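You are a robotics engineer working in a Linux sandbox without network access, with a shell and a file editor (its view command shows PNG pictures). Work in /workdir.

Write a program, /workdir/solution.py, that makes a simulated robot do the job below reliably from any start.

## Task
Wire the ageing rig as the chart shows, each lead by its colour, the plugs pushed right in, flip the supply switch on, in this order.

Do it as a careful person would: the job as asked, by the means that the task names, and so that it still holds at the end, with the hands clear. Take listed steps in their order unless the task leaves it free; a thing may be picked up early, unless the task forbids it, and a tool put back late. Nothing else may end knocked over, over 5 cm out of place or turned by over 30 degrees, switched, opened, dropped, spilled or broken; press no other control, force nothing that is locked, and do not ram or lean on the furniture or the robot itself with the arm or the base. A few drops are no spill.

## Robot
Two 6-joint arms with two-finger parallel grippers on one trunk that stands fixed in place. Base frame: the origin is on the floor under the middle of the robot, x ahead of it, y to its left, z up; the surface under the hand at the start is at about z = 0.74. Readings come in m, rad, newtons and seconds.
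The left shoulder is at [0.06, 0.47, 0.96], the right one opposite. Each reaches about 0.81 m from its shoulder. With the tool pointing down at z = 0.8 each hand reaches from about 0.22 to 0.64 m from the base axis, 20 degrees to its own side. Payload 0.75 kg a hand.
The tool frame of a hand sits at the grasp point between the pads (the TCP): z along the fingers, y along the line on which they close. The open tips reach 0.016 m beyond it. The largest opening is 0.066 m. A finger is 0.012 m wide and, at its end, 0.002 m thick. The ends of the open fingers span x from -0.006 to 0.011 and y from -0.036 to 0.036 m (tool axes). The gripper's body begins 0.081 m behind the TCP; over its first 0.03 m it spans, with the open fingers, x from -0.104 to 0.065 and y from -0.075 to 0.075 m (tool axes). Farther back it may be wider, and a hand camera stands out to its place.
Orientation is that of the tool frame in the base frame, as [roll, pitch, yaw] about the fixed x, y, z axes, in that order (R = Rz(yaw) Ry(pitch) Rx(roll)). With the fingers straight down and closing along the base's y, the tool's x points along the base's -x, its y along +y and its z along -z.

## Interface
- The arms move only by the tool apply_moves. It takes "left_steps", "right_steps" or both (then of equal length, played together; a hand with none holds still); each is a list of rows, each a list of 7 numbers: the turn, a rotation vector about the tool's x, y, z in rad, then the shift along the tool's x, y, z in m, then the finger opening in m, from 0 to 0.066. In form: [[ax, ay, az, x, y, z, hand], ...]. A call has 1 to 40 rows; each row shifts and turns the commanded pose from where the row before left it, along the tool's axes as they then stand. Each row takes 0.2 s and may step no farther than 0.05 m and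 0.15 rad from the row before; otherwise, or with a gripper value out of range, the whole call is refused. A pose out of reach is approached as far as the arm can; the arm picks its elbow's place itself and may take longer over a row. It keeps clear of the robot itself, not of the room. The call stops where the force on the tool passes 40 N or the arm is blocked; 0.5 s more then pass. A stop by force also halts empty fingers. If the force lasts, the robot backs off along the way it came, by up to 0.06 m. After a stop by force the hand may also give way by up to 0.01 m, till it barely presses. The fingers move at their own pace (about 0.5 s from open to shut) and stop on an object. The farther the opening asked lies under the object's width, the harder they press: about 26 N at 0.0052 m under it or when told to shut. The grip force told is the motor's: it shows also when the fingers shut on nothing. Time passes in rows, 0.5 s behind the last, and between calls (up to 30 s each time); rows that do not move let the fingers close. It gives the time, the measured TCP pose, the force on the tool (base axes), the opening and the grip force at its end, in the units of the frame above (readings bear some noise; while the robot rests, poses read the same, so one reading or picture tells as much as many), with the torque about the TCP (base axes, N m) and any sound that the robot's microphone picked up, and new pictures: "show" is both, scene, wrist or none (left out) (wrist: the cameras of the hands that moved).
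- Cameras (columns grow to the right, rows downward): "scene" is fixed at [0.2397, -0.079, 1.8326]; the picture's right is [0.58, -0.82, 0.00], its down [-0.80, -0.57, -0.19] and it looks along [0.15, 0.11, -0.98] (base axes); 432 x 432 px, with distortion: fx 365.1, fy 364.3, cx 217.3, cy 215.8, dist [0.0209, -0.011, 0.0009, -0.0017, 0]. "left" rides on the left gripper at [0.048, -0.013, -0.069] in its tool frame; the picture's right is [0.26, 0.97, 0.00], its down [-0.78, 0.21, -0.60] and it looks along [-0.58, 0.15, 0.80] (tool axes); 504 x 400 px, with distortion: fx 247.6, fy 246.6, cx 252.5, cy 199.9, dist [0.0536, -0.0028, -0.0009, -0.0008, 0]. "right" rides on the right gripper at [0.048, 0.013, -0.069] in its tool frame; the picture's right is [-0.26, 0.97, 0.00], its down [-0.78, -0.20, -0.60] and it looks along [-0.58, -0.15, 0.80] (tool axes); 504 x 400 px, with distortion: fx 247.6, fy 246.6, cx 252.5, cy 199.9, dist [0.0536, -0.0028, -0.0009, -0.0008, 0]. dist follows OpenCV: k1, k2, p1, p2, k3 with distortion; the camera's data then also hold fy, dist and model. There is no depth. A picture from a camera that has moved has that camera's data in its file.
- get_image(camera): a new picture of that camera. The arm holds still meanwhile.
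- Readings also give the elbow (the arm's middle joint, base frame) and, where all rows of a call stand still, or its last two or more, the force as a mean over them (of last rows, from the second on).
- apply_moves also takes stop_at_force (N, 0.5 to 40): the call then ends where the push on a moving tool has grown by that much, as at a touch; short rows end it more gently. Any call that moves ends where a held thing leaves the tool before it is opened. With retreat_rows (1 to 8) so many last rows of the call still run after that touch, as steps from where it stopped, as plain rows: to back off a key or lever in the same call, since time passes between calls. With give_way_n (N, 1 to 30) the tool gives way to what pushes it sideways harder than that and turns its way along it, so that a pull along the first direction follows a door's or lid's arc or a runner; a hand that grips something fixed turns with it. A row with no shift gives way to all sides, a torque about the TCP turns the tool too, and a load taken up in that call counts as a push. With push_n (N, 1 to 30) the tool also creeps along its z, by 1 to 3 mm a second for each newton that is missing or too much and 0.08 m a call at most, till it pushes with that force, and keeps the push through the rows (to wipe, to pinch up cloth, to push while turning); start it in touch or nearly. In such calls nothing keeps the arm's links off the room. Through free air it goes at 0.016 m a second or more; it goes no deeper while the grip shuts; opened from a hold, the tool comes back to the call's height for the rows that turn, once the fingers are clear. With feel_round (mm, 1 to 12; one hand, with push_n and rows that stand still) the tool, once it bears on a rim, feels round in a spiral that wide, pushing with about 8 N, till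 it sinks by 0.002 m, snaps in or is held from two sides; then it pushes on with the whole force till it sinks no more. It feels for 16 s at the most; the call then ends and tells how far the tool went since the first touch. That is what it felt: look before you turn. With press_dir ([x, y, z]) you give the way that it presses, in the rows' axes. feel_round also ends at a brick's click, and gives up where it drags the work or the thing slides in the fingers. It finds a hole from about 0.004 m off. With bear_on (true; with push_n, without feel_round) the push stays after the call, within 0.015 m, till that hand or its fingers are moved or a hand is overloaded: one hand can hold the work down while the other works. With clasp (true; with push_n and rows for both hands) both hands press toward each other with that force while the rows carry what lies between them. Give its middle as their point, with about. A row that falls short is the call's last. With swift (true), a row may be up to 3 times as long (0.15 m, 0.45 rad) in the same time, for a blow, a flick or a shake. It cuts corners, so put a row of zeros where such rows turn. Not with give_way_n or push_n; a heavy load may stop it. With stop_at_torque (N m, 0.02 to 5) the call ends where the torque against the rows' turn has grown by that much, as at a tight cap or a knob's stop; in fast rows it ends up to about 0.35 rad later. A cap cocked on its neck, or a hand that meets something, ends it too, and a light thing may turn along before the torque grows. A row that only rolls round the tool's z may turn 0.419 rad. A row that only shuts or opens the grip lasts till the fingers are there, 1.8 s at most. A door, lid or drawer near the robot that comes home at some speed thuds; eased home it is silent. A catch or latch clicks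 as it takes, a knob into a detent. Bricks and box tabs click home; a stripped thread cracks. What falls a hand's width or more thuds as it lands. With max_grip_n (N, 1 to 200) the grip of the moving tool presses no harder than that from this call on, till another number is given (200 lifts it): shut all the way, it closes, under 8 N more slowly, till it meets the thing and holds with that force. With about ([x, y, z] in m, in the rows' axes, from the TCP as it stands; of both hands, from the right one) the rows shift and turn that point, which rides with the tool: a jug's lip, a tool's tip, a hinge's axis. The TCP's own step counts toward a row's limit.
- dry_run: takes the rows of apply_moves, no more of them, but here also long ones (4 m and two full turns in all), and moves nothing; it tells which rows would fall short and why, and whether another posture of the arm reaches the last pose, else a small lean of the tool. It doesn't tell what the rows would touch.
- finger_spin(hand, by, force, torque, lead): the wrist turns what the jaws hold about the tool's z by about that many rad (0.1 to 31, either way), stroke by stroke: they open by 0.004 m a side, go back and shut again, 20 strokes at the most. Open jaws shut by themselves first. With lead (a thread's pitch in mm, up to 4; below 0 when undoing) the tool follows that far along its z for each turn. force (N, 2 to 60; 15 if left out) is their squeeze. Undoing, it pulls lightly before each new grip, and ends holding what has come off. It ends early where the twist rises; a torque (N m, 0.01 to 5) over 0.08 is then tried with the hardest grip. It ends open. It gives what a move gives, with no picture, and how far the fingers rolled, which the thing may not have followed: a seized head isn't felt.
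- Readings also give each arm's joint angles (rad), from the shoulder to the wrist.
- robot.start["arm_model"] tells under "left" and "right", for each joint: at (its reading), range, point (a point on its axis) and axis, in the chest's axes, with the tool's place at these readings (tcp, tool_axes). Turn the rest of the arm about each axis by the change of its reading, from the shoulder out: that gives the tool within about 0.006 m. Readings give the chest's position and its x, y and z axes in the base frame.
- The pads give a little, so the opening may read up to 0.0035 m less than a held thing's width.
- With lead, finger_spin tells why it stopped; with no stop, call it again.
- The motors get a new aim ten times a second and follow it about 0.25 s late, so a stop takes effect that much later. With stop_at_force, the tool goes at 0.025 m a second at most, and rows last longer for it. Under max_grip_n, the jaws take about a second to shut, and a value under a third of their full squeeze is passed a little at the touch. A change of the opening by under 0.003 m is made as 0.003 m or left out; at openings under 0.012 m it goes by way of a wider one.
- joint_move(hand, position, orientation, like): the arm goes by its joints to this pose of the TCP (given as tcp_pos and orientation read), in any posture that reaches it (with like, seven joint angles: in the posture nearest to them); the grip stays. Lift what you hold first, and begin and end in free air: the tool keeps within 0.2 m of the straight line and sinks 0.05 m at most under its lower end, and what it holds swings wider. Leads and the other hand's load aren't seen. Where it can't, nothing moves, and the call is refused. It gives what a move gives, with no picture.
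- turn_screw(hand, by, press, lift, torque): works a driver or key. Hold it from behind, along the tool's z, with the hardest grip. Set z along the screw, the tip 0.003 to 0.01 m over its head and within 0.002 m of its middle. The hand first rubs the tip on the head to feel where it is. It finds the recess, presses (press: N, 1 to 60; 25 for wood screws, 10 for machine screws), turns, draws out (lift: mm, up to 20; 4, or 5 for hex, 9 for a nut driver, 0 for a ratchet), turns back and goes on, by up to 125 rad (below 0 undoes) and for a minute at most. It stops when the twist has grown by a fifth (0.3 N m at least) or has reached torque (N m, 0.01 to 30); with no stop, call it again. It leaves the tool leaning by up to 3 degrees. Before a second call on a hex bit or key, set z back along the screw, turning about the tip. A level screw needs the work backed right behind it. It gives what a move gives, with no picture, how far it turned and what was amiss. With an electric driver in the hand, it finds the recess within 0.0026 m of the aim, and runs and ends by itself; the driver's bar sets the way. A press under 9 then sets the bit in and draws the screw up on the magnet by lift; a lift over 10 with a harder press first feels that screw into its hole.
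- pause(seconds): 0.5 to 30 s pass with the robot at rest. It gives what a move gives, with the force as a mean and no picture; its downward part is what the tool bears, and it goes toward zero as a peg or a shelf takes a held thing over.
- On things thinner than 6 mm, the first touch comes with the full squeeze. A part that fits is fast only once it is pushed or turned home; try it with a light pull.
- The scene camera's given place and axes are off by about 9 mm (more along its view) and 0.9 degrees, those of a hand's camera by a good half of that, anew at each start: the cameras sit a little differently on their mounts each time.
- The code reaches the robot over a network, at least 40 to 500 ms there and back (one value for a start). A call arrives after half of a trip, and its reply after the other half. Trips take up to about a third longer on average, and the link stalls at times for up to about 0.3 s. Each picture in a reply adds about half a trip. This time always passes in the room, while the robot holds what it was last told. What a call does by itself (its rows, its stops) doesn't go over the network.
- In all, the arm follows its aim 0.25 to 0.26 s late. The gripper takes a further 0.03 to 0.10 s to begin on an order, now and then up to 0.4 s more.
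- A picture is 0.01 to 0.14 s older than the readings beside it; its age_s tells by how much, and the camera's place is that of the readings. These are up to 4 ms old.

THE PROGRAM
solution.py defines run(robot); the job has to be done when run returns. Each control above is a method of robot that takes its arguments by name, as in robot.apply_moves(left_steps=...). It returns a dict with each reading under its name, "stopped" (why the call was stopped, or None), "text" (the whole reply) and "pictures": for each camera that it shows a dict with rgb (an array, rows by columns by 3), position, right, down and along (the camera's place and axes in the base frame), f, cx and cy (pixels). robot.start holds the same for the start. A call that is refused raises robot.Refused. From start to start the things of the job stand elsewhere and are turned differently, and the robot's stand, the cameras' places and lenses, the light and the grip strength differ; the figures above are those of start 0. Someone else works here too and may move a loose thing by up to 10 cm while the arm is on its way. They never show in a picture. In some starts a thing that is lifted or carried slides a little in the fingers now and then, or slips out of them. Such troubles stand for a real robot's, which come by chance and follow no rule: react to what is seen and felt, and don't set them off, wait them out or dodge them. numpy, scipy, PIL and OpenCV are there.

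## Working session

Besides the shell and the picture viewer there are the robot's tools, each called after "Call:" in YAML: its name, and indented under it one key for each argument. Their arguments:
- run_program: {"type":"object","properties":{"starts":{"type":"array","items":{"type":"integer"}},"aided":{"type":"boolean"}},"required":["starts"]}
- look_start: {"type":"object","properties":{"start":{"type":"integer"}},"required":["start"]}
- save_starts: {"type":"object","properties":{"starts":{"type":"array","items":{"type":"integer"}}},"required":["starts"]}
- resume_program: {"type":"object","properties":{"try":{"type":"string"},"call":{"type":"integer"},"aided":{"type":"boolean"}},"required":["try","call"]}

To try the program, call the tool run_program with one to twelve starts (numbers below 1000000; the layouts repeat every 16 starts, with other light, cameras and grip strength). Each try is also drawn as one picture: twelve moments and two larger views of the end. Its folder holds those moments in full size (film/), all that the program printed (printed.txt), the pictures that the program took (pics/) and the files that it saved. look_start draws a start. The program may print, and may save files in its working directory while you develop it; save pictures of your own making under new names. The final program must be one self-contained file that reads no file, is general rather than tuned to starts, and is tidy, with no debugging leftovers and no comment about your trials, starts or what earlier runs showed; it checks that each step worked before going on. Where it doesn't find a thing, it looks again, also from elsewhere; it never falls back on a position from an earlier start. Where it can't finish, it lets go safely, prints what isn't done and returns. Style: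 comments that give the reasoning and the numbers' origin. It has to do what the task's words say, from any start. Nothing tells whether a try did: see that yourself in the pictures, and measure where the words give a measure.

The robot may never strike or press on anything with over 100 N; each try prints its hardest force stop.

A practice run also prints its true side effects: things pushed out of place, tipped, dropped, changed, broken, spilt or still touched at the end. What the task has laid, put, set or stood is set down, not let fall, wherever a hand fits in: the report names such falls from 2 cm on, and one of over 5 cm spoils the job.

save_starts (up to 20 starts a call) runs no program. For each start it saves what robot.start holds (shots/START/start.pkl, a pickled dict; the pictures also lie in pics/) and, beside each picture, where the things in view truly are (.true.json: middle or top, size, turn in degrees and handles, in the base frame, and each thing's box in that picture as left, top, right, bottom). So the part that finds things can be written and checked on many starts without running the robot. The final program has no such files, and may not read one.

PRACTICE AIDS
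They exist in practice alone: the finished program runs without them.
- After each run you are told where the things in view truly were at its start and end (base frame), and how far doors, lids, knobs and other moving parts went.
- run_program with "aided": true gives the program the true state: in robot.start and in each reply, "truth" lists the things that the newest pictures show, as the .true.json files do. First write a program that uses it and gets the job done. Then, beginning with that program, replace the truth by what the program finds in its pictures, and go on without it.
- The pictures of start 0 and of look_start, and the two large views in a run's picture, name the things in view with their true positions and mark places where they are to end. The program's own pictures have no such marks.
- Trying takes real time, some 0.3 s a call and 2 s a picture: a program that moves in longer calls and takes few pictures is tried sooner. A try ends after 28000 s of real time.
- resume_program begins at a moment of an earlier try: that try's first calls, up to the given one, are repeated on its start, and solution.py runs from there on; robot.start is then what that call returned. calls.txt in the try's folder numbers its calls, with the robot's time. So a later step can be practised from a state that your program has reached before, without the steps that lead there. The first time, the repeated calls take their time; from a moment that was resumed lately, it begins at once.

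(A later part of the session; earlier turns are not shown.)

Call:
run_program:
  starts: [16,19,22,25,26,27,29,31,23,24,20,30]
  aided: true

```text
start 16: the program ran to its end; ended at 1675 s after 859 calls; force stops 0; side effects: none; picture: runs/010_start16/film.png
truly, at the start (base frame, m): white lead middle [0.354, 0.272, 0.743]; white plug middle [0.468, 0.338, 0.746], turned -78.0 degrees; white plug middle [0.479, 0.26, 0.746], turned -77.0 degrees; red lead middle [0.335, -0.207, 0.743]; red plug middle [0.442, -0.137, 0.746], turned -75.0 degrees; red plug middle [0.463, -0.214, 0.746], turned -75.0 degrees; yellow lead middle [0.342, 0.197, 0.744]; yellow plug middle [0.466, 0.213, 0.746], turned -101.0 degrees; yellow plug middle [0.459, 0.143, 0.746], turned -99.0 degrees; blue lead middle [0.264, -0.003, 0.743]; blue plug middle [0.373, 0.065, 0.746], turned -76.0 degrees; blue plug middle [0.393, -0.013, 0.746], turned -76.0 degrees; green lead middle [0.329, -0.349, 0.743]; green plug middle [0.449, -0.303, 0.746], turned -87.0 degrees; green plug middle [0.453, -0.383, 0.746], turned -87.0 degrees; supply switch middle [0.574, 0.248, 0.818], slid to 0.0 (shut 0.0, open 0.016)
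truly, at the end (base frame, m): white lead middle [0.398, 0.172, 0.755]; white plug middle [0.517, 0.24, 0.775], turned -90.0 degrees; white plug middle [0.517, 0.105, 0.776], turned -90.0 degrees; red lead middle [0.421, -0.1, 0.758]; red plug middle [0.516, 0.05, 0.776], turned -87.0 degrees; red plug middle [0.517, -0.247, 0.776], turned -90.0 degrees; yellow lead middle [0.405, -0.081, 0.758]; yellow plug middle [0.516, 0.01, 0.776], turned -93.0 degrees; yellow plug middle [0.517, -0.191, 0.776], turned -90.0 degrees; blue lead middle [0.429, -0.197, 0.763]; blue plug middle [0.517, -0.033, 0.777], turned -89.0 degrees; blue plug middle [0.516, -0.359, 0.776], turned -91.0 degrees; green lead middle [0.408, -0.19, 0.755]; green plug middle [0.517, -0.075, 0.776], turned -90.0 degrees; green plug middle [0.517, -0.303, 0.776], turned -90.0 degrees; supply switch middle [0.574, 0.232, 0.818], slid to 0.016 (shut 0.0, open 0.016)
truly, parts that move: supply switch slides from 0 (shut) to 16 (open) mm: 0 at the start, 0 to 16 on the way, 16 at the end; brown kit box right front ear turns from 90 (shut) to 0 (open) degrees: -0 at the start, -0 to -0 on the way, -0 at the end
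yellow lead to A: no free grip on the plug or its cable is within reach
yellow lead to A: no free grip on the plug or its cable is within reach
yellow lead to A: no free grip on the plug or its cable is within reach
All five leads are in as the chart shows, and the supply is on.

start 19: the program ran to its end; ended at 3256 s after 1955 calls; force stops 0; side effects: none; picture: runs/010_start19/film.png
truly, at the start (base frame, m): white lead middle [0.291, 0.227, 0.743]; white plug middle [0.406, 0.28, 0.746], turned -81.0 degrees; white plug middle [0.418, 0.202, 0.746], turned -84.0 degrees; red lead middle [0.353, -0.087, 0.743]; red plug middle [0.478, -0.057, 0.746], turned -95.0 degrees; red plug middle [0.472, -0.137, 0.746], turned -95.0 degrees; yellow lead middle [0.317, 0.137, 0.744]; yellow plug middle [0.445, 0.146, 0.746], turned -101.0 degrees; yellow plug middle [0.427, 0.07, 0.746], turned -105.0 degrees; blue lead middle [0.301, -0.03, 0.744]; blue plug middle [0.432, -0.021, 0.746], turned -103.0 degrees; blue plug middle [0.408, -0.098, 0.746], turned -103.0 degrees; green lead middle [0.289, -0.347, 0.743]; green plug middle [0.39, -0.268, 0.746], turned -70.0 degrees; green plug middle [0.417, -0.343, 0.746], turned -70.0 degrees; supply switch middle [0.574, 0.248, 0.818], slid to 0.0 (shut 0.0, open 0.016)
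truly, at the end (base frame, m): white lead middle [0.398, 0.172, 0.757]; white plug middle [0.517, 0.24, 0.776], turned -90.0 degrees; white plug middle [0.516, 0.105, 0.776], turned -90.0 degrees; red lead middle [0.418, -0.098, 0.758]; red plug middle [0.514, 0.05, 0.776], turned -86.0 degrees; red plug middle [0.514, -0.246, 0.776], turned -91.0 degrees; yellow lead middle [0.382, 0.09, 0.755]; yellow plug middle [0.516, 0.009, 0.776], turned -92.0 degrees; yellow plug middle [0.362, -0.004, 0.747], turned -146.0 degrees; blue lead middle [0.431, -0.197, 0.759]; blue plug middle [0.516, -0.033, 0.777], turned -89.0 degrees; blue plug middle [0.517, -0.359, 0.776], turned -91.0 degrees; green lead middle [0.407, -0.192, 0.755]; green plug middle [0.516, -0.076, 0.776], turned -87.0 degrees; green plug middle [0.516, -0.303, 0.776], turned -91.0 degrees; supply switch middle [0.574, 0.248, 0.818], slid to 0.0 (shut 0.0, open 0.016)
truly, parts that move: supply switch slides from 0 (shut) to 16 (open) mm: 0 at the start, 0 to 0 on the way, 0 at the end
Not finished: too many tries have failed. Sockets not wired: A. The supply is not switched on.

start 22: the program ran to its end; ended at 872 s after 528 calls; force stops 1, the hardest at 40 N; side effects: none; picture: runs/010_start22/film.png
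truly, at the start (base frame, m): white lead middle [0.358, 0.306, 0.743]; white plug middle [0.487, 0.314, 0.746], turned -105.0 degrees; white plug middle [0.466, 0.236, 0.746], turned -105.0 degrees; red lead middle [0.267, -0.182, 0.744]; red plug middle [0.396, -0.177, 0.747], turned -105.0 degrees; red plug middle [0.373, -0.254, 0.747], turned -105.0 degrees; yellow lead middle [0.288, 0.047, 0.743]; yellow plug middle [0.404, 0.1, 0.746], turned -84.0 degrees; yellow plug middle [0.413, 0.02, 0.746], turned -84.0 degrees; blue lead middle [0.316, -0.123, 0.744]; blue plug middle [0.414, -0.04, 0.746], turned -68.0 degrees; blue plug middle [0.445, -0.114, 0.746], turned -68.0 degrees; green lead middle [0.361, -0.279, 0.743]; green plug middle [0.484, -0.242, 0.746], turned -91.0 degrees; green plug middle [0.482, -0.322, 0.746], turned -91.0 degrees; supply switch middle [0.574, 0.248, 0.818], slid to 0.0 (shut 0.0, open 0.016)
truly, at the end (base frame, m): white lead middle [0.398, 0.17, 0.758]; white plug middle [0.517, 0.24, 0.776], turned -90.0 degrees; white plug middle [0.517, 0.105, 0.776], turned -90.0 degrees; red lead middle [0.447, -0.101, 0.782]; red plug middle [0.516, 0.049, 0.776], turned 95.0 degrees; red plug middle [0.517, -0.247, 0.776], turned -92.0 degrees; yellow lead middle [0.444, -0.089, 0.788]; yellow plug middle [0.517, 0.009, 0.776], turned -90.0 degrees; yellow plug middle [0.517, -0.191, 0.776], turned -90.0 degrees; blue lead middle [0.451, -0.172, 0.772]; blue plug middle [0.517, -0.033, 0.775], turned -90.0 degrees; blue plug middle [0.516, -0.358, 0.776], turned -94.0 degrees; green lead middle [0.439, -0.182, 0.778]; green plug middle [0.517, -0.075, 0.775], turned -90.0 degrees; green plug middle [0.517, -0.303, 0.776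], turned -90.0 degrees; supply switch middle [0.574, 0.232, 0.818], slid to 0.016 (shut 0.0, open 0.016)
truly, parts that move: supply switch slides from 0 (shut) to 16 (open) mm: 0 at the start, 0 to 16 on the way, 16 at the end
red lead to 1: the plug doesn't sit right in the fingers
red lead to 1: the plug is no longer where it was
All five leads are in as the chart shows, and the supply is on.

start 25: the program ran to its end; ended at 890 s after 423 calls; force stops 0; side effects: none; picture: runs/010_start25/film.png
truly, at the start (base frame, m): white lead middle [0.297, 0.273, 0.743]; white plug middle [0.425, 0.261, 0.746], turned -113.0 degrees; white plug middle [0.393, 0.187, 0.746], turned -113.0 degrees; red lead middle [0.358, -0.231, 0.743]; red plug middle [0.471, -0.17, 0.746], turned -79.0 degrees; red plug middle [0.485, -0.248, 0.746], turned -79.0 degrees; yellow lead middle [0.302, 0.006, 0.744]; yellow plug middle [0.39, 0.098, 0.746], turned -62.0 degrees; yellow plug middle [0.43, 0.028, 0.746], turned -64.0 degrees; blue lead middle [0.27, -0.045, 0.743]; blue plug middle [0.398, -0.036, 0.747], turned -105.0 degrees; blue plug middle [0.378, -0.114, 0.746], turned -105.0 degrees; green lead middle [0.31, -0.382, 0.743]; green plug middle [0.399, -0.289, 0.746], turned -62.0 degrees; supply switch middle [0.574, 0.248, 0.818], slid to 0.0 (shut 0.0, open 0.016); puck light middle [0.405, 0.435, 0.748], turned -90.0 degrees
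truly, at the end (base frame, m): white lead middle [0.398, 0.169, 0.757]; white plug middle [0.517, 0.24, 0.775], turned -90.0 degrees; white plug middle [0.517, 0.105, 0.776], turned -90.0 degrees; red lead middle [0.424, -0.104, 0.759]; red plug middle [0.516, -0.247, 0.775], turned -90.0 degrees; yellow lead middle [0.404, -0.088, 0.755]; blue lead middle [0.429, -0.196, 0.761]; blue plug middle [0.517, -0.358, 0.776], turned -92.0 degrees; green lead middle [0.407, -0.188, 0.756]; green plug middle [0.517, -0.075, 0.776], turned -89.0 degrees; green plug middle [0.517, -0.303, 0.776], turned -90.0 degrees; supply switch middle [0.574, 0.232, 0.818], slid to 0.016 (shut 0.0, open 0.016); puck light middle [0.405, 0.435, 0.748], turned -90.0 degrees
truly, parts that move: supply switch slides from 0 (shut) to 16 (open) mm: 0 at the start, 0 to 16 on the way, 16 at the end
yellow lead to A: no free grip on the plug or its cable is within reach
yellow lead to A: no free grip on the plug or its cable is within reach
blue lead to 3: the plug isn't in socket 3
All five leads are in as the chart shows, and the supply is on.

start 26: the program ran to its end; ended at 3111 s after 1829 calls; force stops 1, the hardest at 40 N; side effects: none; picture: runs/010_start26/film.png
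truly, at the start (base frame, m): white lead middle [0.288, 0.175, 0.743]; white plug middle [0.387, 0.257, 0.746], turned -68.0 degrees; white plug middle [0.417, 0.183, 0.746], turned -68.0 degrees; red lead middle [0.318, -0.242, 0.743]; red plug middle [0.419, -0.162, 0.746], turned -70.0 degrees; red plug middle [0.447, -0.238, 0.746], turned -70.0 degrees; yellow lead middle [0.307, 0.02, 0.744]; yellow plug middle [0.415, 0.1, 0.746], turned -66.0 degrees; yellow plug middle [0.429, 0.022, 0.746], turned -68.0 degrees; blue lead middle [0.283, -0.071, 0.744]; blue plug middle [0.397, -0.04, 0.747], turned -101.0 degrees; blue plug middle [0.412, -0.118, 0.746], turned -95.0 degrees; green lead middle [0.297, -0.383, 0.743]; green plug middle [0.413, -0.327, 0.746], turned -83.0 degrees; green plug middle [0.423, -0.407, 0.746], turned -83.0 degrees; supply switch middle [0.574, 0.248, 0.818], slid to 0.0 (shut 0.0, open 0.016)
truly, at the end (base frame, m): white lead middle [0.398, 0.17, 0.758]; white plug middle [0.517, 0.24, 0.776], turned -90.0 degrees; white plug middle [0.517, 0.105, 0.776], turned -90.0 degrees; red lead middle [0.453, -0.126, 0.767]; red plug middle [0.516, 0.049, 0.776], turned 94.0 degrees; red plug middle [0.517, -0.247, 0.776], turned -90.0 degrees; yellow lead middle [0.437, -0.118, 0.762]; yellow plug middle [0.397, 0.047, 0.747], turned 175.0 degrees; yellow plug middle [0.517, -0.191, 0.776], turned -90.0 degrees; blue lead middle [0.469, -0.185, 0.774]; blue plug middle [0.516, -0.034, 0.776], turned -88.0 degrees; blue plug middle [0.514, -0.355, 0.776], turned 79.0 degrees; green lead middle [0.422, -0.21, 0.755]; green plug middle [0.517, -0.075, 0.776], turned -89.0 degrees; green plug middle [0.517, -0.303, 0.776], turned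 -90.0 degrees; supply switch middle [0.574, 0.248, 0.818], slid to 0.0 (shut 0.0, open 0.016)
truly, parts that move: supply switch slides from 0 (shut) to 16 (open) mm: 0 at the start, 0 to 0 on the way, 0 at the end; brown kit box right side turns from 90 (shut) to 0 (open) degrees: -0 at the start, -0 to -0 on the way, -0 at the end; brown kit box right front ear turns from 90 (shut) to 0 (open) degrees: -0 at the start, -0 to -0 on the way, -0 at the end; brown kit box right lid wing turns from 90 (shut) to 0 (open) degrees: 0 at the start, 0 to 0 on the way, 0 at the end
red lead to 1: no free grip on the plug or its cable is within reach
green lead to C: the fingers shut to 18.2 mm
red lead to 1: the fingers shut to 0.0 mm
red lead to 1: a move fell short (out of reach)
Not finished: too many tries have failed. Sockets not wired: 2. The supply is not switched on.

start 27: the program ran to its end; ended at 3771 s after 1895 calls; force stops 1, the hardest at 40 N; side effects: none; picture: runs/010_start27/film.png
truly, at the start (base frame, m): white lead middle [0.28, 0.216, 0.743]; white plug middle [0.406, 0.244, 0.746], turned -95.0 degrees; white plug middle [0.398, 0.165, 0.746], turned -95.0 degrees; red lead middle [0.268, -0.156, 0.744]; red plug middle [0.394, -0.135, 0.746], turned -97.0 degrees; red plug middle [0.383, -0.214, 0.746], turned -99.0 degrees; yellow lead middle [0.309, 0.05, 0.743]; yellow plug middle [0.422, 0.111, 0.746], turned -80.0 degrees; yellow plug middle [0.436, 0.032, 0.746], turned -80.0 degrees; blue lead middle [0.346, -0.132, 0.743]; blue plug middle [0.463, -0.076, 0.746], turned -83.0 degrees; blue plug middle [0.473, -0.156, 0.746], turned -83.0 degrees; green lead middle [0.305, -0.386, 0.743]; green plug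 middle [0.4, -0.299, 0.746], turned -66.0 degrees; green plug middle [0.433, -0.372, 0.746], turned -66.0 degrees; supply switch middle [0.574, 0.248, 0.818], slid to 0.0 (shut 0.0, open 0.016)
truly, at the end (base frame, m): white lead middle [0.398, 0.17, 0.757]; white plug middle [0.517, 0.24, 0.776], turned -90.0 degrees; white plug middle [0.517, 0.105, 0.776], turned -90.0 degrees; red lead middle [0.421, -0.1, 0.756]; red plug middle [0.516, 0.05, 0.776], turned -87.0 degrees; red plug middle [0.517, -0.247, 0.776], turned -91.0 degrees; yellow lead middle [0.348, -0.163, 0.749]; yellow plug middle [0.356, -0.019, 0.747], turned -33.0 degrees; yellow plug middle [0.517, -0.191, 0.776], turned -90.0 degrees; blue lead middle [0.429, -0.195, 0.762]; blue plug middle [0.517, -0.033, 0.776], turned -89.0 degrees; blue plug middle [0.516, -0.359, 0.776], turned -90.0 degrees; green lead middle [0.407, -0.189, 0.759]; green plug middle [0.517, -0.075, 0.776], turned -90.0 degrees; green plug middle [0.516, -0.303, 0.776], turned -90.0 degrees; supply switch middle [0.574, 0.248, 0.818], slid to 0.0 (shut 0.0, open 0.016)
truly, parts that move: supply switch slides from 0 (shut) to 16 (open) mm: 0 at the start, 0 to 0 on the way, 0 at the end; brown kit box right front ear turns from 90 (shut) to 0 (open) degrees: -0 at the start, -0 to -0 on the way, -0 at the end
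white lead to IN: the fingers shut to 16.3 mm
white lead to OUT: the plug didn't snap in
Not finished: too many tries have failed. Sockets not wired: 2. The supply is not switched on.

start 29: the program ran to its end; ended at 2941 s after 1826 calls; force stops 1, the hardest at 40 N; side effects: none; picture: runs/010_start29/film.png
truly, at the start (base frame, m): white lead middle [0.331, 0.109, 0.743]; white plug middle [0.45, 0.155, 0.746], turned -87.0 degrees; white plug middle [0.455, 0.075, 0.746], turned -87.0 degrees; red lead middle [0.364, -0.221, 0.743]; red plug middle [0.485, -0.18, 0.746], turned -86.0 degrees; red plug middle [0.486, -0.259, 0.746], turned -90.0 degrees; yellow lead middle [0.293, 0.081, 0.744]; yellow plug middle [0.418, 0.109, 0.746], turned -93.0 degrees; yellow plug middle [0.411, 0.03, 0.746], turned -96.0 degrees; blue lead middle [0.345, -0.129, 0.743]; blue plug middle [0.452, -0.057, 0.746], turned -71.0 degrees; blue plug middle [0.474, -0.134, 0.746], turned -78.0 degrees; green lead middle [0.364, -0.416, 0.743]; green plug middle [0.465, -0.336, 0.746], turned -69.0 degrees; green plug middle [0.493, -0.411, 0.746], turned -69.0 degrees; supply switch middle [0.574, 0.248, 0.818], slid to 0.0 (shut 0.0, open 0.016)
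truly, at the end (base frame, m): white lead middle [0.398, 0.173, 0.756]; white plug middle [0.517, 0.24, 0.776], turned -90.0 degrees; white plug middle [0.517, 0.105, 0.776], turned -90.0 degrees; red lead middle [0.421, -0.101, 0.759]; red plug middle [0.517, 0.05, 0.776], turned -88.0 degrees; red plug middle [0.517, -0.247, 0.776], turned -91.0 degrees; yellow lead middle [0.368, -0.117, 0.75]; yellow plug middle [0.399, 0.055, 0.747], turned -28.0 degrees; yellow plug middle [0.517, -0.191, 0.776], turned -90.0 degrees; blue lead middle [0.43, -0.194, 0.761]; blue plug middle [0.517, -0.033, 0.776], turned -89.0 degrees; blue plug middle [0.517, -0.359, 0.776], turned -90.0 degrees; green lead middle [0.408, -0.187, 0.755]; green plug middle [0.517, -0.075, 0.776], turned -90.0 degrees; green plug middle [0.517, -0.303, 0.775], turned -90.0 degrees; supply switch middle [0.574, 0.248, 0.818], slid to 0.0 (shut 0.0, open 0.016)
truly, parts that move: supply switch slides from 0 (shut) to 16 (open) mm: 0 at the start, 0 to 0 on the way, 0 at the end; brown kit box right back ear turns from 90 (shut) to 0 (open) degrees: 0 at the start, 0 to 0 on the way, 0 at the end; brown kit box right front ear turns from 90 (shut) to 0 (open) degrees: -0 at the start, -0 to -0 on the way, -0 at the end
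yellow lead to 2: no free grip on the plug or its cable is within reach
yellow lead to 2: no free grip on the plug or its cable is within reach
yellow lead to 2: the fingers shut to 7.8 mm
Not finished: too many tries have failed. Sockets not wired: 2. The supply is not switched on.

start 31: the program ran to its end; ended at 2766 s after 1660 calls; force stops 6, the hardest at 40 N; side effects: none; picture: runs/010_start31/film.png
truly, at the start (base frame, m): white lead middle [0.281, 0.242, 0.743]; white plug middle [0.409, 0.261, 0.746], turned -100.0 degrees; white plug middle [0.395, 0.182, 0.746], turned -100.0 degrees; red lead middle [0.357, -0.188, 0.744]; red plug middle [0.474, -0.148, 0.746], turned -86.0 degrees; red plug middle [0.484, -0.216, 0.746], turned -91.0 degrees; yellow lead middle [0.32, 0.007, 0.743]; yellow plug middle [0.414, 0.094, 0.746], turned -65.0 degrees; yellow plug middle [0.448, 0.021, 0.746], turned -65.0 degrees; blue lead middle [0.292, -0.109, 0.743]; blue plug middle [0.392, -0.029, 0.746], turned -70.0 degrees; blue plug middle [0.42, -0.104, 0.746], turned -70.0 degrees; green lead middle [0.335, -0.244, 0.743]; green plug middle [0.451, -0.184, 0.746], turned -80.0 degrees; green plug middle [0.461, -0.264, 0.746], turned -81.0 degrees; supply switch middle [0.574, 0.248, 0.818], slid to 0.0 (shut 0.0, open 0.016)
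truly, at the end (base frame, m): white lead middle [0.398, 0.17, 0.758]; white plug middle [0.517, 0.24, 0.776], turned -90.0 degrees; white plug middle [0.517, 0.105, 0.776], turned -90.0 degrees; red lead middle [0.436, -0.102, 0.764]; red plug middle [0.516, -0.247, 0.775], turned -91.0 degrees; red plug middle [0.516, 0.049, 0.776], turned -85.0 degrees; yellow lead middle [0.362, -0.148, 0.753]; yellow plug middle [0.384, 0.01, 0.747], turned -26.0 degrees; yellow plug middle [0.516, -0.191, 0.776], turned -91.0 degrees; blue lead middle [0.435, -0.178, 0.767]; blue plug middle [0.514, -0.034, 0.776], turned -89.0 degrees; blue plug middle [0.514, -0.359, 0.776], turned -91.0 degrees; green lead middle [0.415, -0.164, 0.755]; green plug middle [0.516, -0.074, 0.776], turned -93.0 degrees; green plug middle [0.516, -0.302, 0.775], turned -92.0 degrees; supply switch middle [0.574, 0.248, 0.818], slid to 0.0 (shut 0.0, open 0.016)
truly, parts that move: supply switch slides from 0 (shut) to 16 (open) mm: 0 at the start, 0 to 0 on the way, 0 at the end; brown kit box right front ear turns from 90 (shut) to 0 (open) degrees: -0 at the start, -0 to -0 on the way, -0 at the end; brown kit box right side turns from 90 (shut) to 0 (open) degrees: -0 at the start, -0 to -0 on the way, -0 at the end; brown kit box right back ear turns from 90 (shut) to 0 (open) degrees: 0 at the start, 0 to 0 on the way, 0 at the end
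red lead to 1: no free grip on the plug or its cable is within reach
red lead to 1: a move fell short (out of reach)
blue lead to 3: the plug isn't in socket 3
red lead to 1: the fingers shut to 17.3 mm
red lead to 1: a move fell short (out of reach)
red lead to 1: the fingers shut to 11.3 mm
red lead to 1: no free grip on the plug or its cable is within reach
yellow lead to 2: the fingers shut to 8.0 mm
red lead to 1: a move fell short (out of reach)
yellow lead to 2: the fingers shut to 11.3 mm
red lead to 1: a move fell short (out of reach)
Not finished: too many tries have failed. Sockets not wired: 2. The supply is not switched on.

start 23: the program ran to its end; ended at 1850 s after 1008 calls; force stops 1, the hardest at 40 N; side effects: none; picture: runs/010_start23/film.png
truly, at the start (base frame, m): white lead middle [0.31, 0.088, 0.743]; white plug middle [0.42, 0.158, 0.747], turned -72.0 degrees; white plug middle [0.437, 0.074, 0.746], turned -80.0 degrees; red lead middle [0.265, -0.211, 0.743]; red plug middle [0.367, -0.134, 0.746], turned -71.0 degrees; red plug middle [0.393, -0.209, 0.746], turned -71.0 degrees; yellow lead middle [0.343, 0.087, 0.745]; yellow plug middle [0.472, 0.114, 0.746], turned -99.0 degrees; yellow plug middle [0.456, 0.031, 0.746], turned -92.0 degrees; blue lead middle [0.343, -0.037, 0.743]; blue plug middle [0.471, -0.051, 0.746], turned -114.0 degrees; blue plug middle [0.437, -0.124, 0.746], turned -114.0 degrees; green lead middle [0.345, -0.278, 0.743]; green plug middle [0.481, -0.262, 0.746], turned -118.0 degrees; green plug middle [0.443, -0.332, 0.746], turned -118.0 degrees; supply switch middle [0.574, 0.248, 0.818], slid to 0.0 (shut 0.0, open 0.016)
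truly, at the end (base frame, m): white lead middle [0.414, 0.128, 0.758]; white plug middle [0.517, 0.24, 0.776], turned -89.0 degrees; white plug middle [0.517, 0.105, 0.776], turned -90.0 degrees; red lead middle [0.422, -0.099, 0.755]; red plug middle [0.516, 0.05, 0.776], turned -86.0 degrees; red plug middle [0.517, -0.247, 0.776], turned -90.0 degrees; yellow lead middle [0.421, -0.05, 0.759]; yellow plug middle [0.517, 0.009, 0.776], turned -92.0 degrees; yellow plug middle [0.516, -0.191, 0.776], turned -91.0 degrees; blue lead middle [0.43, -0.193, 0.761]; blue plug middle [0.517, -0.033, 0.776], turned -89.0 degrees; blue plug middle [0.516, -0.359, 0.776], turned -90.0 degrees; green lead middle [0.41, -0.205, 0.757]; green plug middle [0.517, -0.075, 0.776], turned -89.0 degrees; green plug middle [0.517, -0.303, 0.776], turned -90.0 degrees; supply switch middle [0.574, 0.232, 0.818], slid to 0.016 (shut 0.0, open 0.016)
truly, parts that move: supply switch slides from 0 (shut) to 16 (open) mm: 0 at the start, 0 to 16 on the way, 16 at the end
white lead to IN: no free grip on the plug or its cable is within reach
white lead to IN: no free grip on the plug or its cable is within reach
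white lead to IN: no free grip on the plug or its cable is within reach
white lead to IN: the plug is no longer where it was
All five leads are in as the chart shows, and the supply is on.

start 24: the program ran to its end; ended at 3637 s after 1828 calls; force stops 0; side effects: none; picture: runs/010_start24/film.png
truly, at the start (base frame, m): white lead middle [0.32, 0.144, 0.743]; white plug middle [0.415, 0.23, 0.746], turned -66.0 degrees; white plug middle [0.448, 0.157, 0.746], turned -66.0 degrees; red lead middle [0.286, -0.133, 0.743]; red plug middle [0.425, -0.125, 0.746], turned -99.0 degrees; red plug middle [0.386, -0.16, 0.746], turned -78.0 degrees; yellow lead middle [0.318, 0.103, 0.743]; yellow plug middle [0.447, 0.101, 0.746], turned -109.0 degrees; yellow plug middle [0.42, 0.025, 0.746], turned -109.0 degrees; blue lead middle [0.357, -0.018, 0.743]; blue plug middle [0.486, -0.023, 0.746], turned -110.0 degrees; blue plug middle [0.458, -0.098, 0.746], turned -112.0 degrees; green lead middle [0.265, -0.271, 0.743]; green plug middle [0.39, -0.3, 0.746], turned -121.0 degrees; green plug middle [0.349, -0.369, 0.746], turned -121.0 degrees; supply switch middle [0.574, 0.248, 0.818], slid to 0.0 (shut 0.0, open 0.016)
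truly, at the end (base frame, m): white lead middle [0.398, 0.174, 0.756]; white plug middle [0.516, 0.24, 0.776], turned -90.0 degrees; white plug middle [0.517, 0.105, 0.776], turned -90.0 degrees; red lead middle [0.421, -0.099, 0.761]; red plug middle [0.517, 0.051, 0.776], turned -89.0 degrees; red plug middle [0.517, -0.247, 0.776], turned -90.0 degrees; yellow lead middle [0.381, 0.086, 0.752]; yellow plug middle [0.516, 0.01, 0.775], turned -92.0 degrees; yellow plug middle [0.381, -0.001, 0.747], turned -137.0 degrees; blue lead middle [0.43, -0.194, 0.762]; blue plug middle [0.517, -0.033, 0.776], turned -90.0 degrees; blue plug middle [0.517, -0.359, 0.776], turned -90.0 degrees; green lead middle [0.408, -0.187, 0.756]; green plug middle [0.517, -0.075, 0.776], turned -90.0 degrees; green plug middle [0.517, -0.303, 0.776], turned -90.0 degrees; supply switch middle [0.574, 0.248, 0.818], slid to 0.0 (shut 0.0, open 0.016)
truly, parts that move: supply switch slides from 0 (shut) to 16 (open) mm: 0 at the start, 0 to 0 on the way, 0 at the end; brown kit box right front ear turns from 90 (shut) to 0 (open) degrees: -0 at the start, -0 to -0 on the way, -0 at the end; brown kit box right side turns from 90 (shut) to 0 (open) degrees: -0 at the start, -0 to -0 on the way, -0 at the end; brown kit box right back ear turns from 90 (shut) to 0 (open) degrees: 0 at the start, 0 to 0 on the way, 0 at the end
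white lead to IN: the fingers shut to 0.6 mm
Not finished: too many tries have failed. Sockets not wired: A. The supply is not switched on.

start 20: the program ran to its end; ended at 1217 s after 622 calls; force stops 1, the hardest at 40 N; side effects: none; picture: runs/010_start20/film.png
truly, at the start (base frame, m): white lead middle [0.303, 0.245, 0.743]; white plug middle [0.429, 0.271, 0.746], turned -96.0 degrees; white plug middle [0.42, 0.191, 0.746], turned -96.0 degrees; red lead middle [0.311, -0.224, 0.743]; red plug middle [0.413, -0.146, 0.746], turned -71.0 degrees; red plug middle [0.439, -0.222, 0.746], turned -71.0 degrees; yellow lead middle [0.334, 0.065, 0.743]; yellow plug middle [0.45, 0.094, 0.746], turned -85.0 degrees; yellow plug middle [0.457, 0.014, 0.746], turned -85.0 degrees; blue lead middle [0.297, -0.078, 0.743]; blue plug middle [0.393, 0.008, 0.747], turned -66.0 degrees; blue plug middle [0.425, -0.065, 0.746], turned -66.0 degrees; green lead middle [0.286, -0.323, 0.743]; green plug middle [0.409, -0.286, 0.746], turned -92.0 degrees; green plug middle [0.407, -0.366, 0.746], turned -92.0 degrees; supply switch middle [0.574, 0.248, 0.818], slid to 0.0 (shut 0.0, open 0.016)
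truly, at the end (base frame, m): white lead middle [0.398, 0.17, 0.757]; white plug middle [0.517, 0.24, 0.776], turned -90.0 degrees; white plug middle [0.517, 0.105, 0.775], turned -90.0 degrees; red lead middle [0.422, -0.089, 0.758]; red plug middle [0.517, 0.051, 0.776], turned -89.0 degrees; red plug middle [0.516, -0.246, 0.776], turned -93.0 degrees; yellow lead middle [0.405, -0.082, 0.755]; yellow plug middle [0.517, 0.009, 0.776], turned -90.0 degrees; yellow plug middle [0.516, -0.191, 0.776], turned -90.0 degrees; blue lead middle [0.43, -0.194, 0.762]; blue plug middle [0.517, -0.033, 0.776], turned -89.0 degrees; blue plug middle [0.517, -0.359, 0.776], turned -90.0 degrees; green lead middle [0.407, -0.188, 0.757]; green plug middle [0.517, -0.075, 0.776], turned -90.0 degrees; green plug middle [0.517, -0.303, 0.776], turned -90.0 degrees; supply switch middle [0.574, 0.232, 0.818], slid to 0.016 (shut 0.0, open 0.016)
truly, parts that move: supply switch slides from 0 (shut) to 16 (open) mm: 0 at the start, 0 to 16 on the way, 16 at the end; brown kit box right front ear turns from 90 (shut) to 0 (open) degrees: -0 at the start, -0 to -0 on the way, -0 at the end; brown kit box right side turns from 90 (shut) to 0 (open) degrees: -0 at the start, -0 to -0 on the way, -0 at the end; brown kit box right back ear turns from 90 (shut) to 0 (open) degrees: 0 at the start, 0 to 0 on the way, 0 at the end
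white lead to IN: the plug didn't snap in
yellow lead to 2: no free grip on the plug or its cable is within reach
yellow lead to 2: no free grip on the plug or its cable is within reach
yellow lead to 2: a move fell short (out of reach)
All five leads are in as the chart shows, and the supply is on.

start 30: the program ran to its end; ended at 1566 s after 877 calls; force stops 0; side effects: none; picture: runs/010_start30/film.png
truly, at the start (base frame, m): white lead middle [0.338, 0.246, 0.743]; white plug middle [0.466, 0.235, 0.746], turned -113.0 degrees; white plug middle [0.435, 0.161, 0.746], turned -113.0 degrees; red lead middle [0.32, -0.239, 0.743]; red plug middle [0.416, -0.154, 0.746], turned -66.0 degrees; red plug middle [0.448, -0.227, 0.746], turned -66.0 degrees; yellow lead middle [0.348, 0.053, 0.743]; yellow plug middle [0.471, 0.089, 0.746], turned -92.0 degrees; yellow plug middle [0.468, 0.009, 0.746], turned -92.0 degrees; blue lead middle [0.268, 0.009, 0.744]; blue plug middle [0.384, 0.065, 0.746], turned -82.0 degrees; blue plug middle [0.395, -0.014, 0.746], turned -82.0 degrees; green lead middle [0.348, -0.414, 0.743]; green plug middle [0.455, -0.342, 0.746], turned -74.0 degrees; green plug middle [0.477, -0.419, 0.746], turned -74.0 degrees; supply switch middle [0.574, 0.248, 0.818], slid to 0.0 (shut 0.0, open 0.016)
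truly, at the end (base frame, m): white lead middle [0.414, 0.168, 0.757]; white plug middle [0.517, 0.105, 0.775], turned -91.0 degrees; white plug middle [0.517, 0.24, 0.776], turned -90.0 degrees; red lead middle [0.42, -0.092, 0.758]; red plug middle [0.516, 0.05, 0.776], turned -87.0 degrees; red plug middle [0.516, -0.246, 0.776], turned -93.0 degrees; yellow lead middle [0.407, -0.109, 0.759]; yellow plug middle [0.517, 0.009, 0.776], turned -90.0 degrees; yellow plug middle [0.517, -0.191, 0.776], turned -90.0 degrees; blue lead middle [0.428, -0.195, 0.764]; blue plug middle [0.516, -0.034, 0.777], turned -88.0 degrees; blue plug middle [0.516, -0.359, 0.775], turned -92.0 degrees; green lead middle [0.407, -0.19, 0.755]; green plug middle [0.517, -0.075, 0.776], turned -90.0 degrees; green plug middle [0.517, -0.303, 0.776], turned -91.0 degrees; supply switch middle [0.574, 0.232, 0.818], slid to 0.016 (shut 0.0, open 0.016)
truly, parts that move: supply switch slides from 0 (shut) to 16 (open) mm: 0 at the start, 0 to 16 on the way, 16 at the end; brown kit box right front ear turns from 90 (shut) to 0 (open) degrees: -0 at the start, -0 to -0 on the way, -0 at the end; brown kit box right side turns from 90 (shut) to 0 (open) degrees: -0 at the start, -0 to -0 on the way, -0 at the end; brown kit box right back ear turns from 90 (shut) to 0 (open) degrees: 0 at the start, 0 to 0 on the way, 0 at the end
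white lead to OUT: the plug didn't snap in
blue lead to 3: no free grip on the plug or its cable is within reach
yellow lead to 2: no free grip on the plug or its cable is within reach
blue lead to 3: the fingers shut to 0.0 mm
blue lead to 3: a move fell short (stopped in row 1 (right hand): the held thing left the tool; the commanded pose is now the measured one)
All five leads are in as the chart shows, and the supply is on.
```

```bash
cd /workdir; ls; wc -l src/*.py
```

```text
base.py
brief.py
build.sh
c1.py
c2.py
c3.py
c4.py
c5.py
c6.py
c7.py
d1.py
d10.py
d11.py
d12.py
d13.py
d14.py
d2.py
d3.py
d4.py
d5.py
d6.py
d7.py
d8.py
d9.py
dev.py
e1.py
e2.py
e3.py
e4.py
e5.py
e6.py
e7.py
ed.py
f1.py
f10.py
f11.py
f12.py
f13.py
f14.py
f15.py
f2.py
f3.py
f4.py
f5.py
f6.py
f7.py
f8.py
f9.py
fitset.pkl
geo.py
hold9.pkl
kin_.py
lay.py
m1.py
mont.py
obs.pkl
off.py
out.txt
pics
pp.py
runs
shots
solution.py
src
src_009
start0
t1.py
t2.py
t3.py
tl.py
v
  121 src/10_head.py
  243 src/20_arm.py
  153 src/30_rig.py
   50 src/40_see.py
  194 src/50_leads.py
  184 src/60_plan.py
  456 src/70_job.py
 1401 total
```

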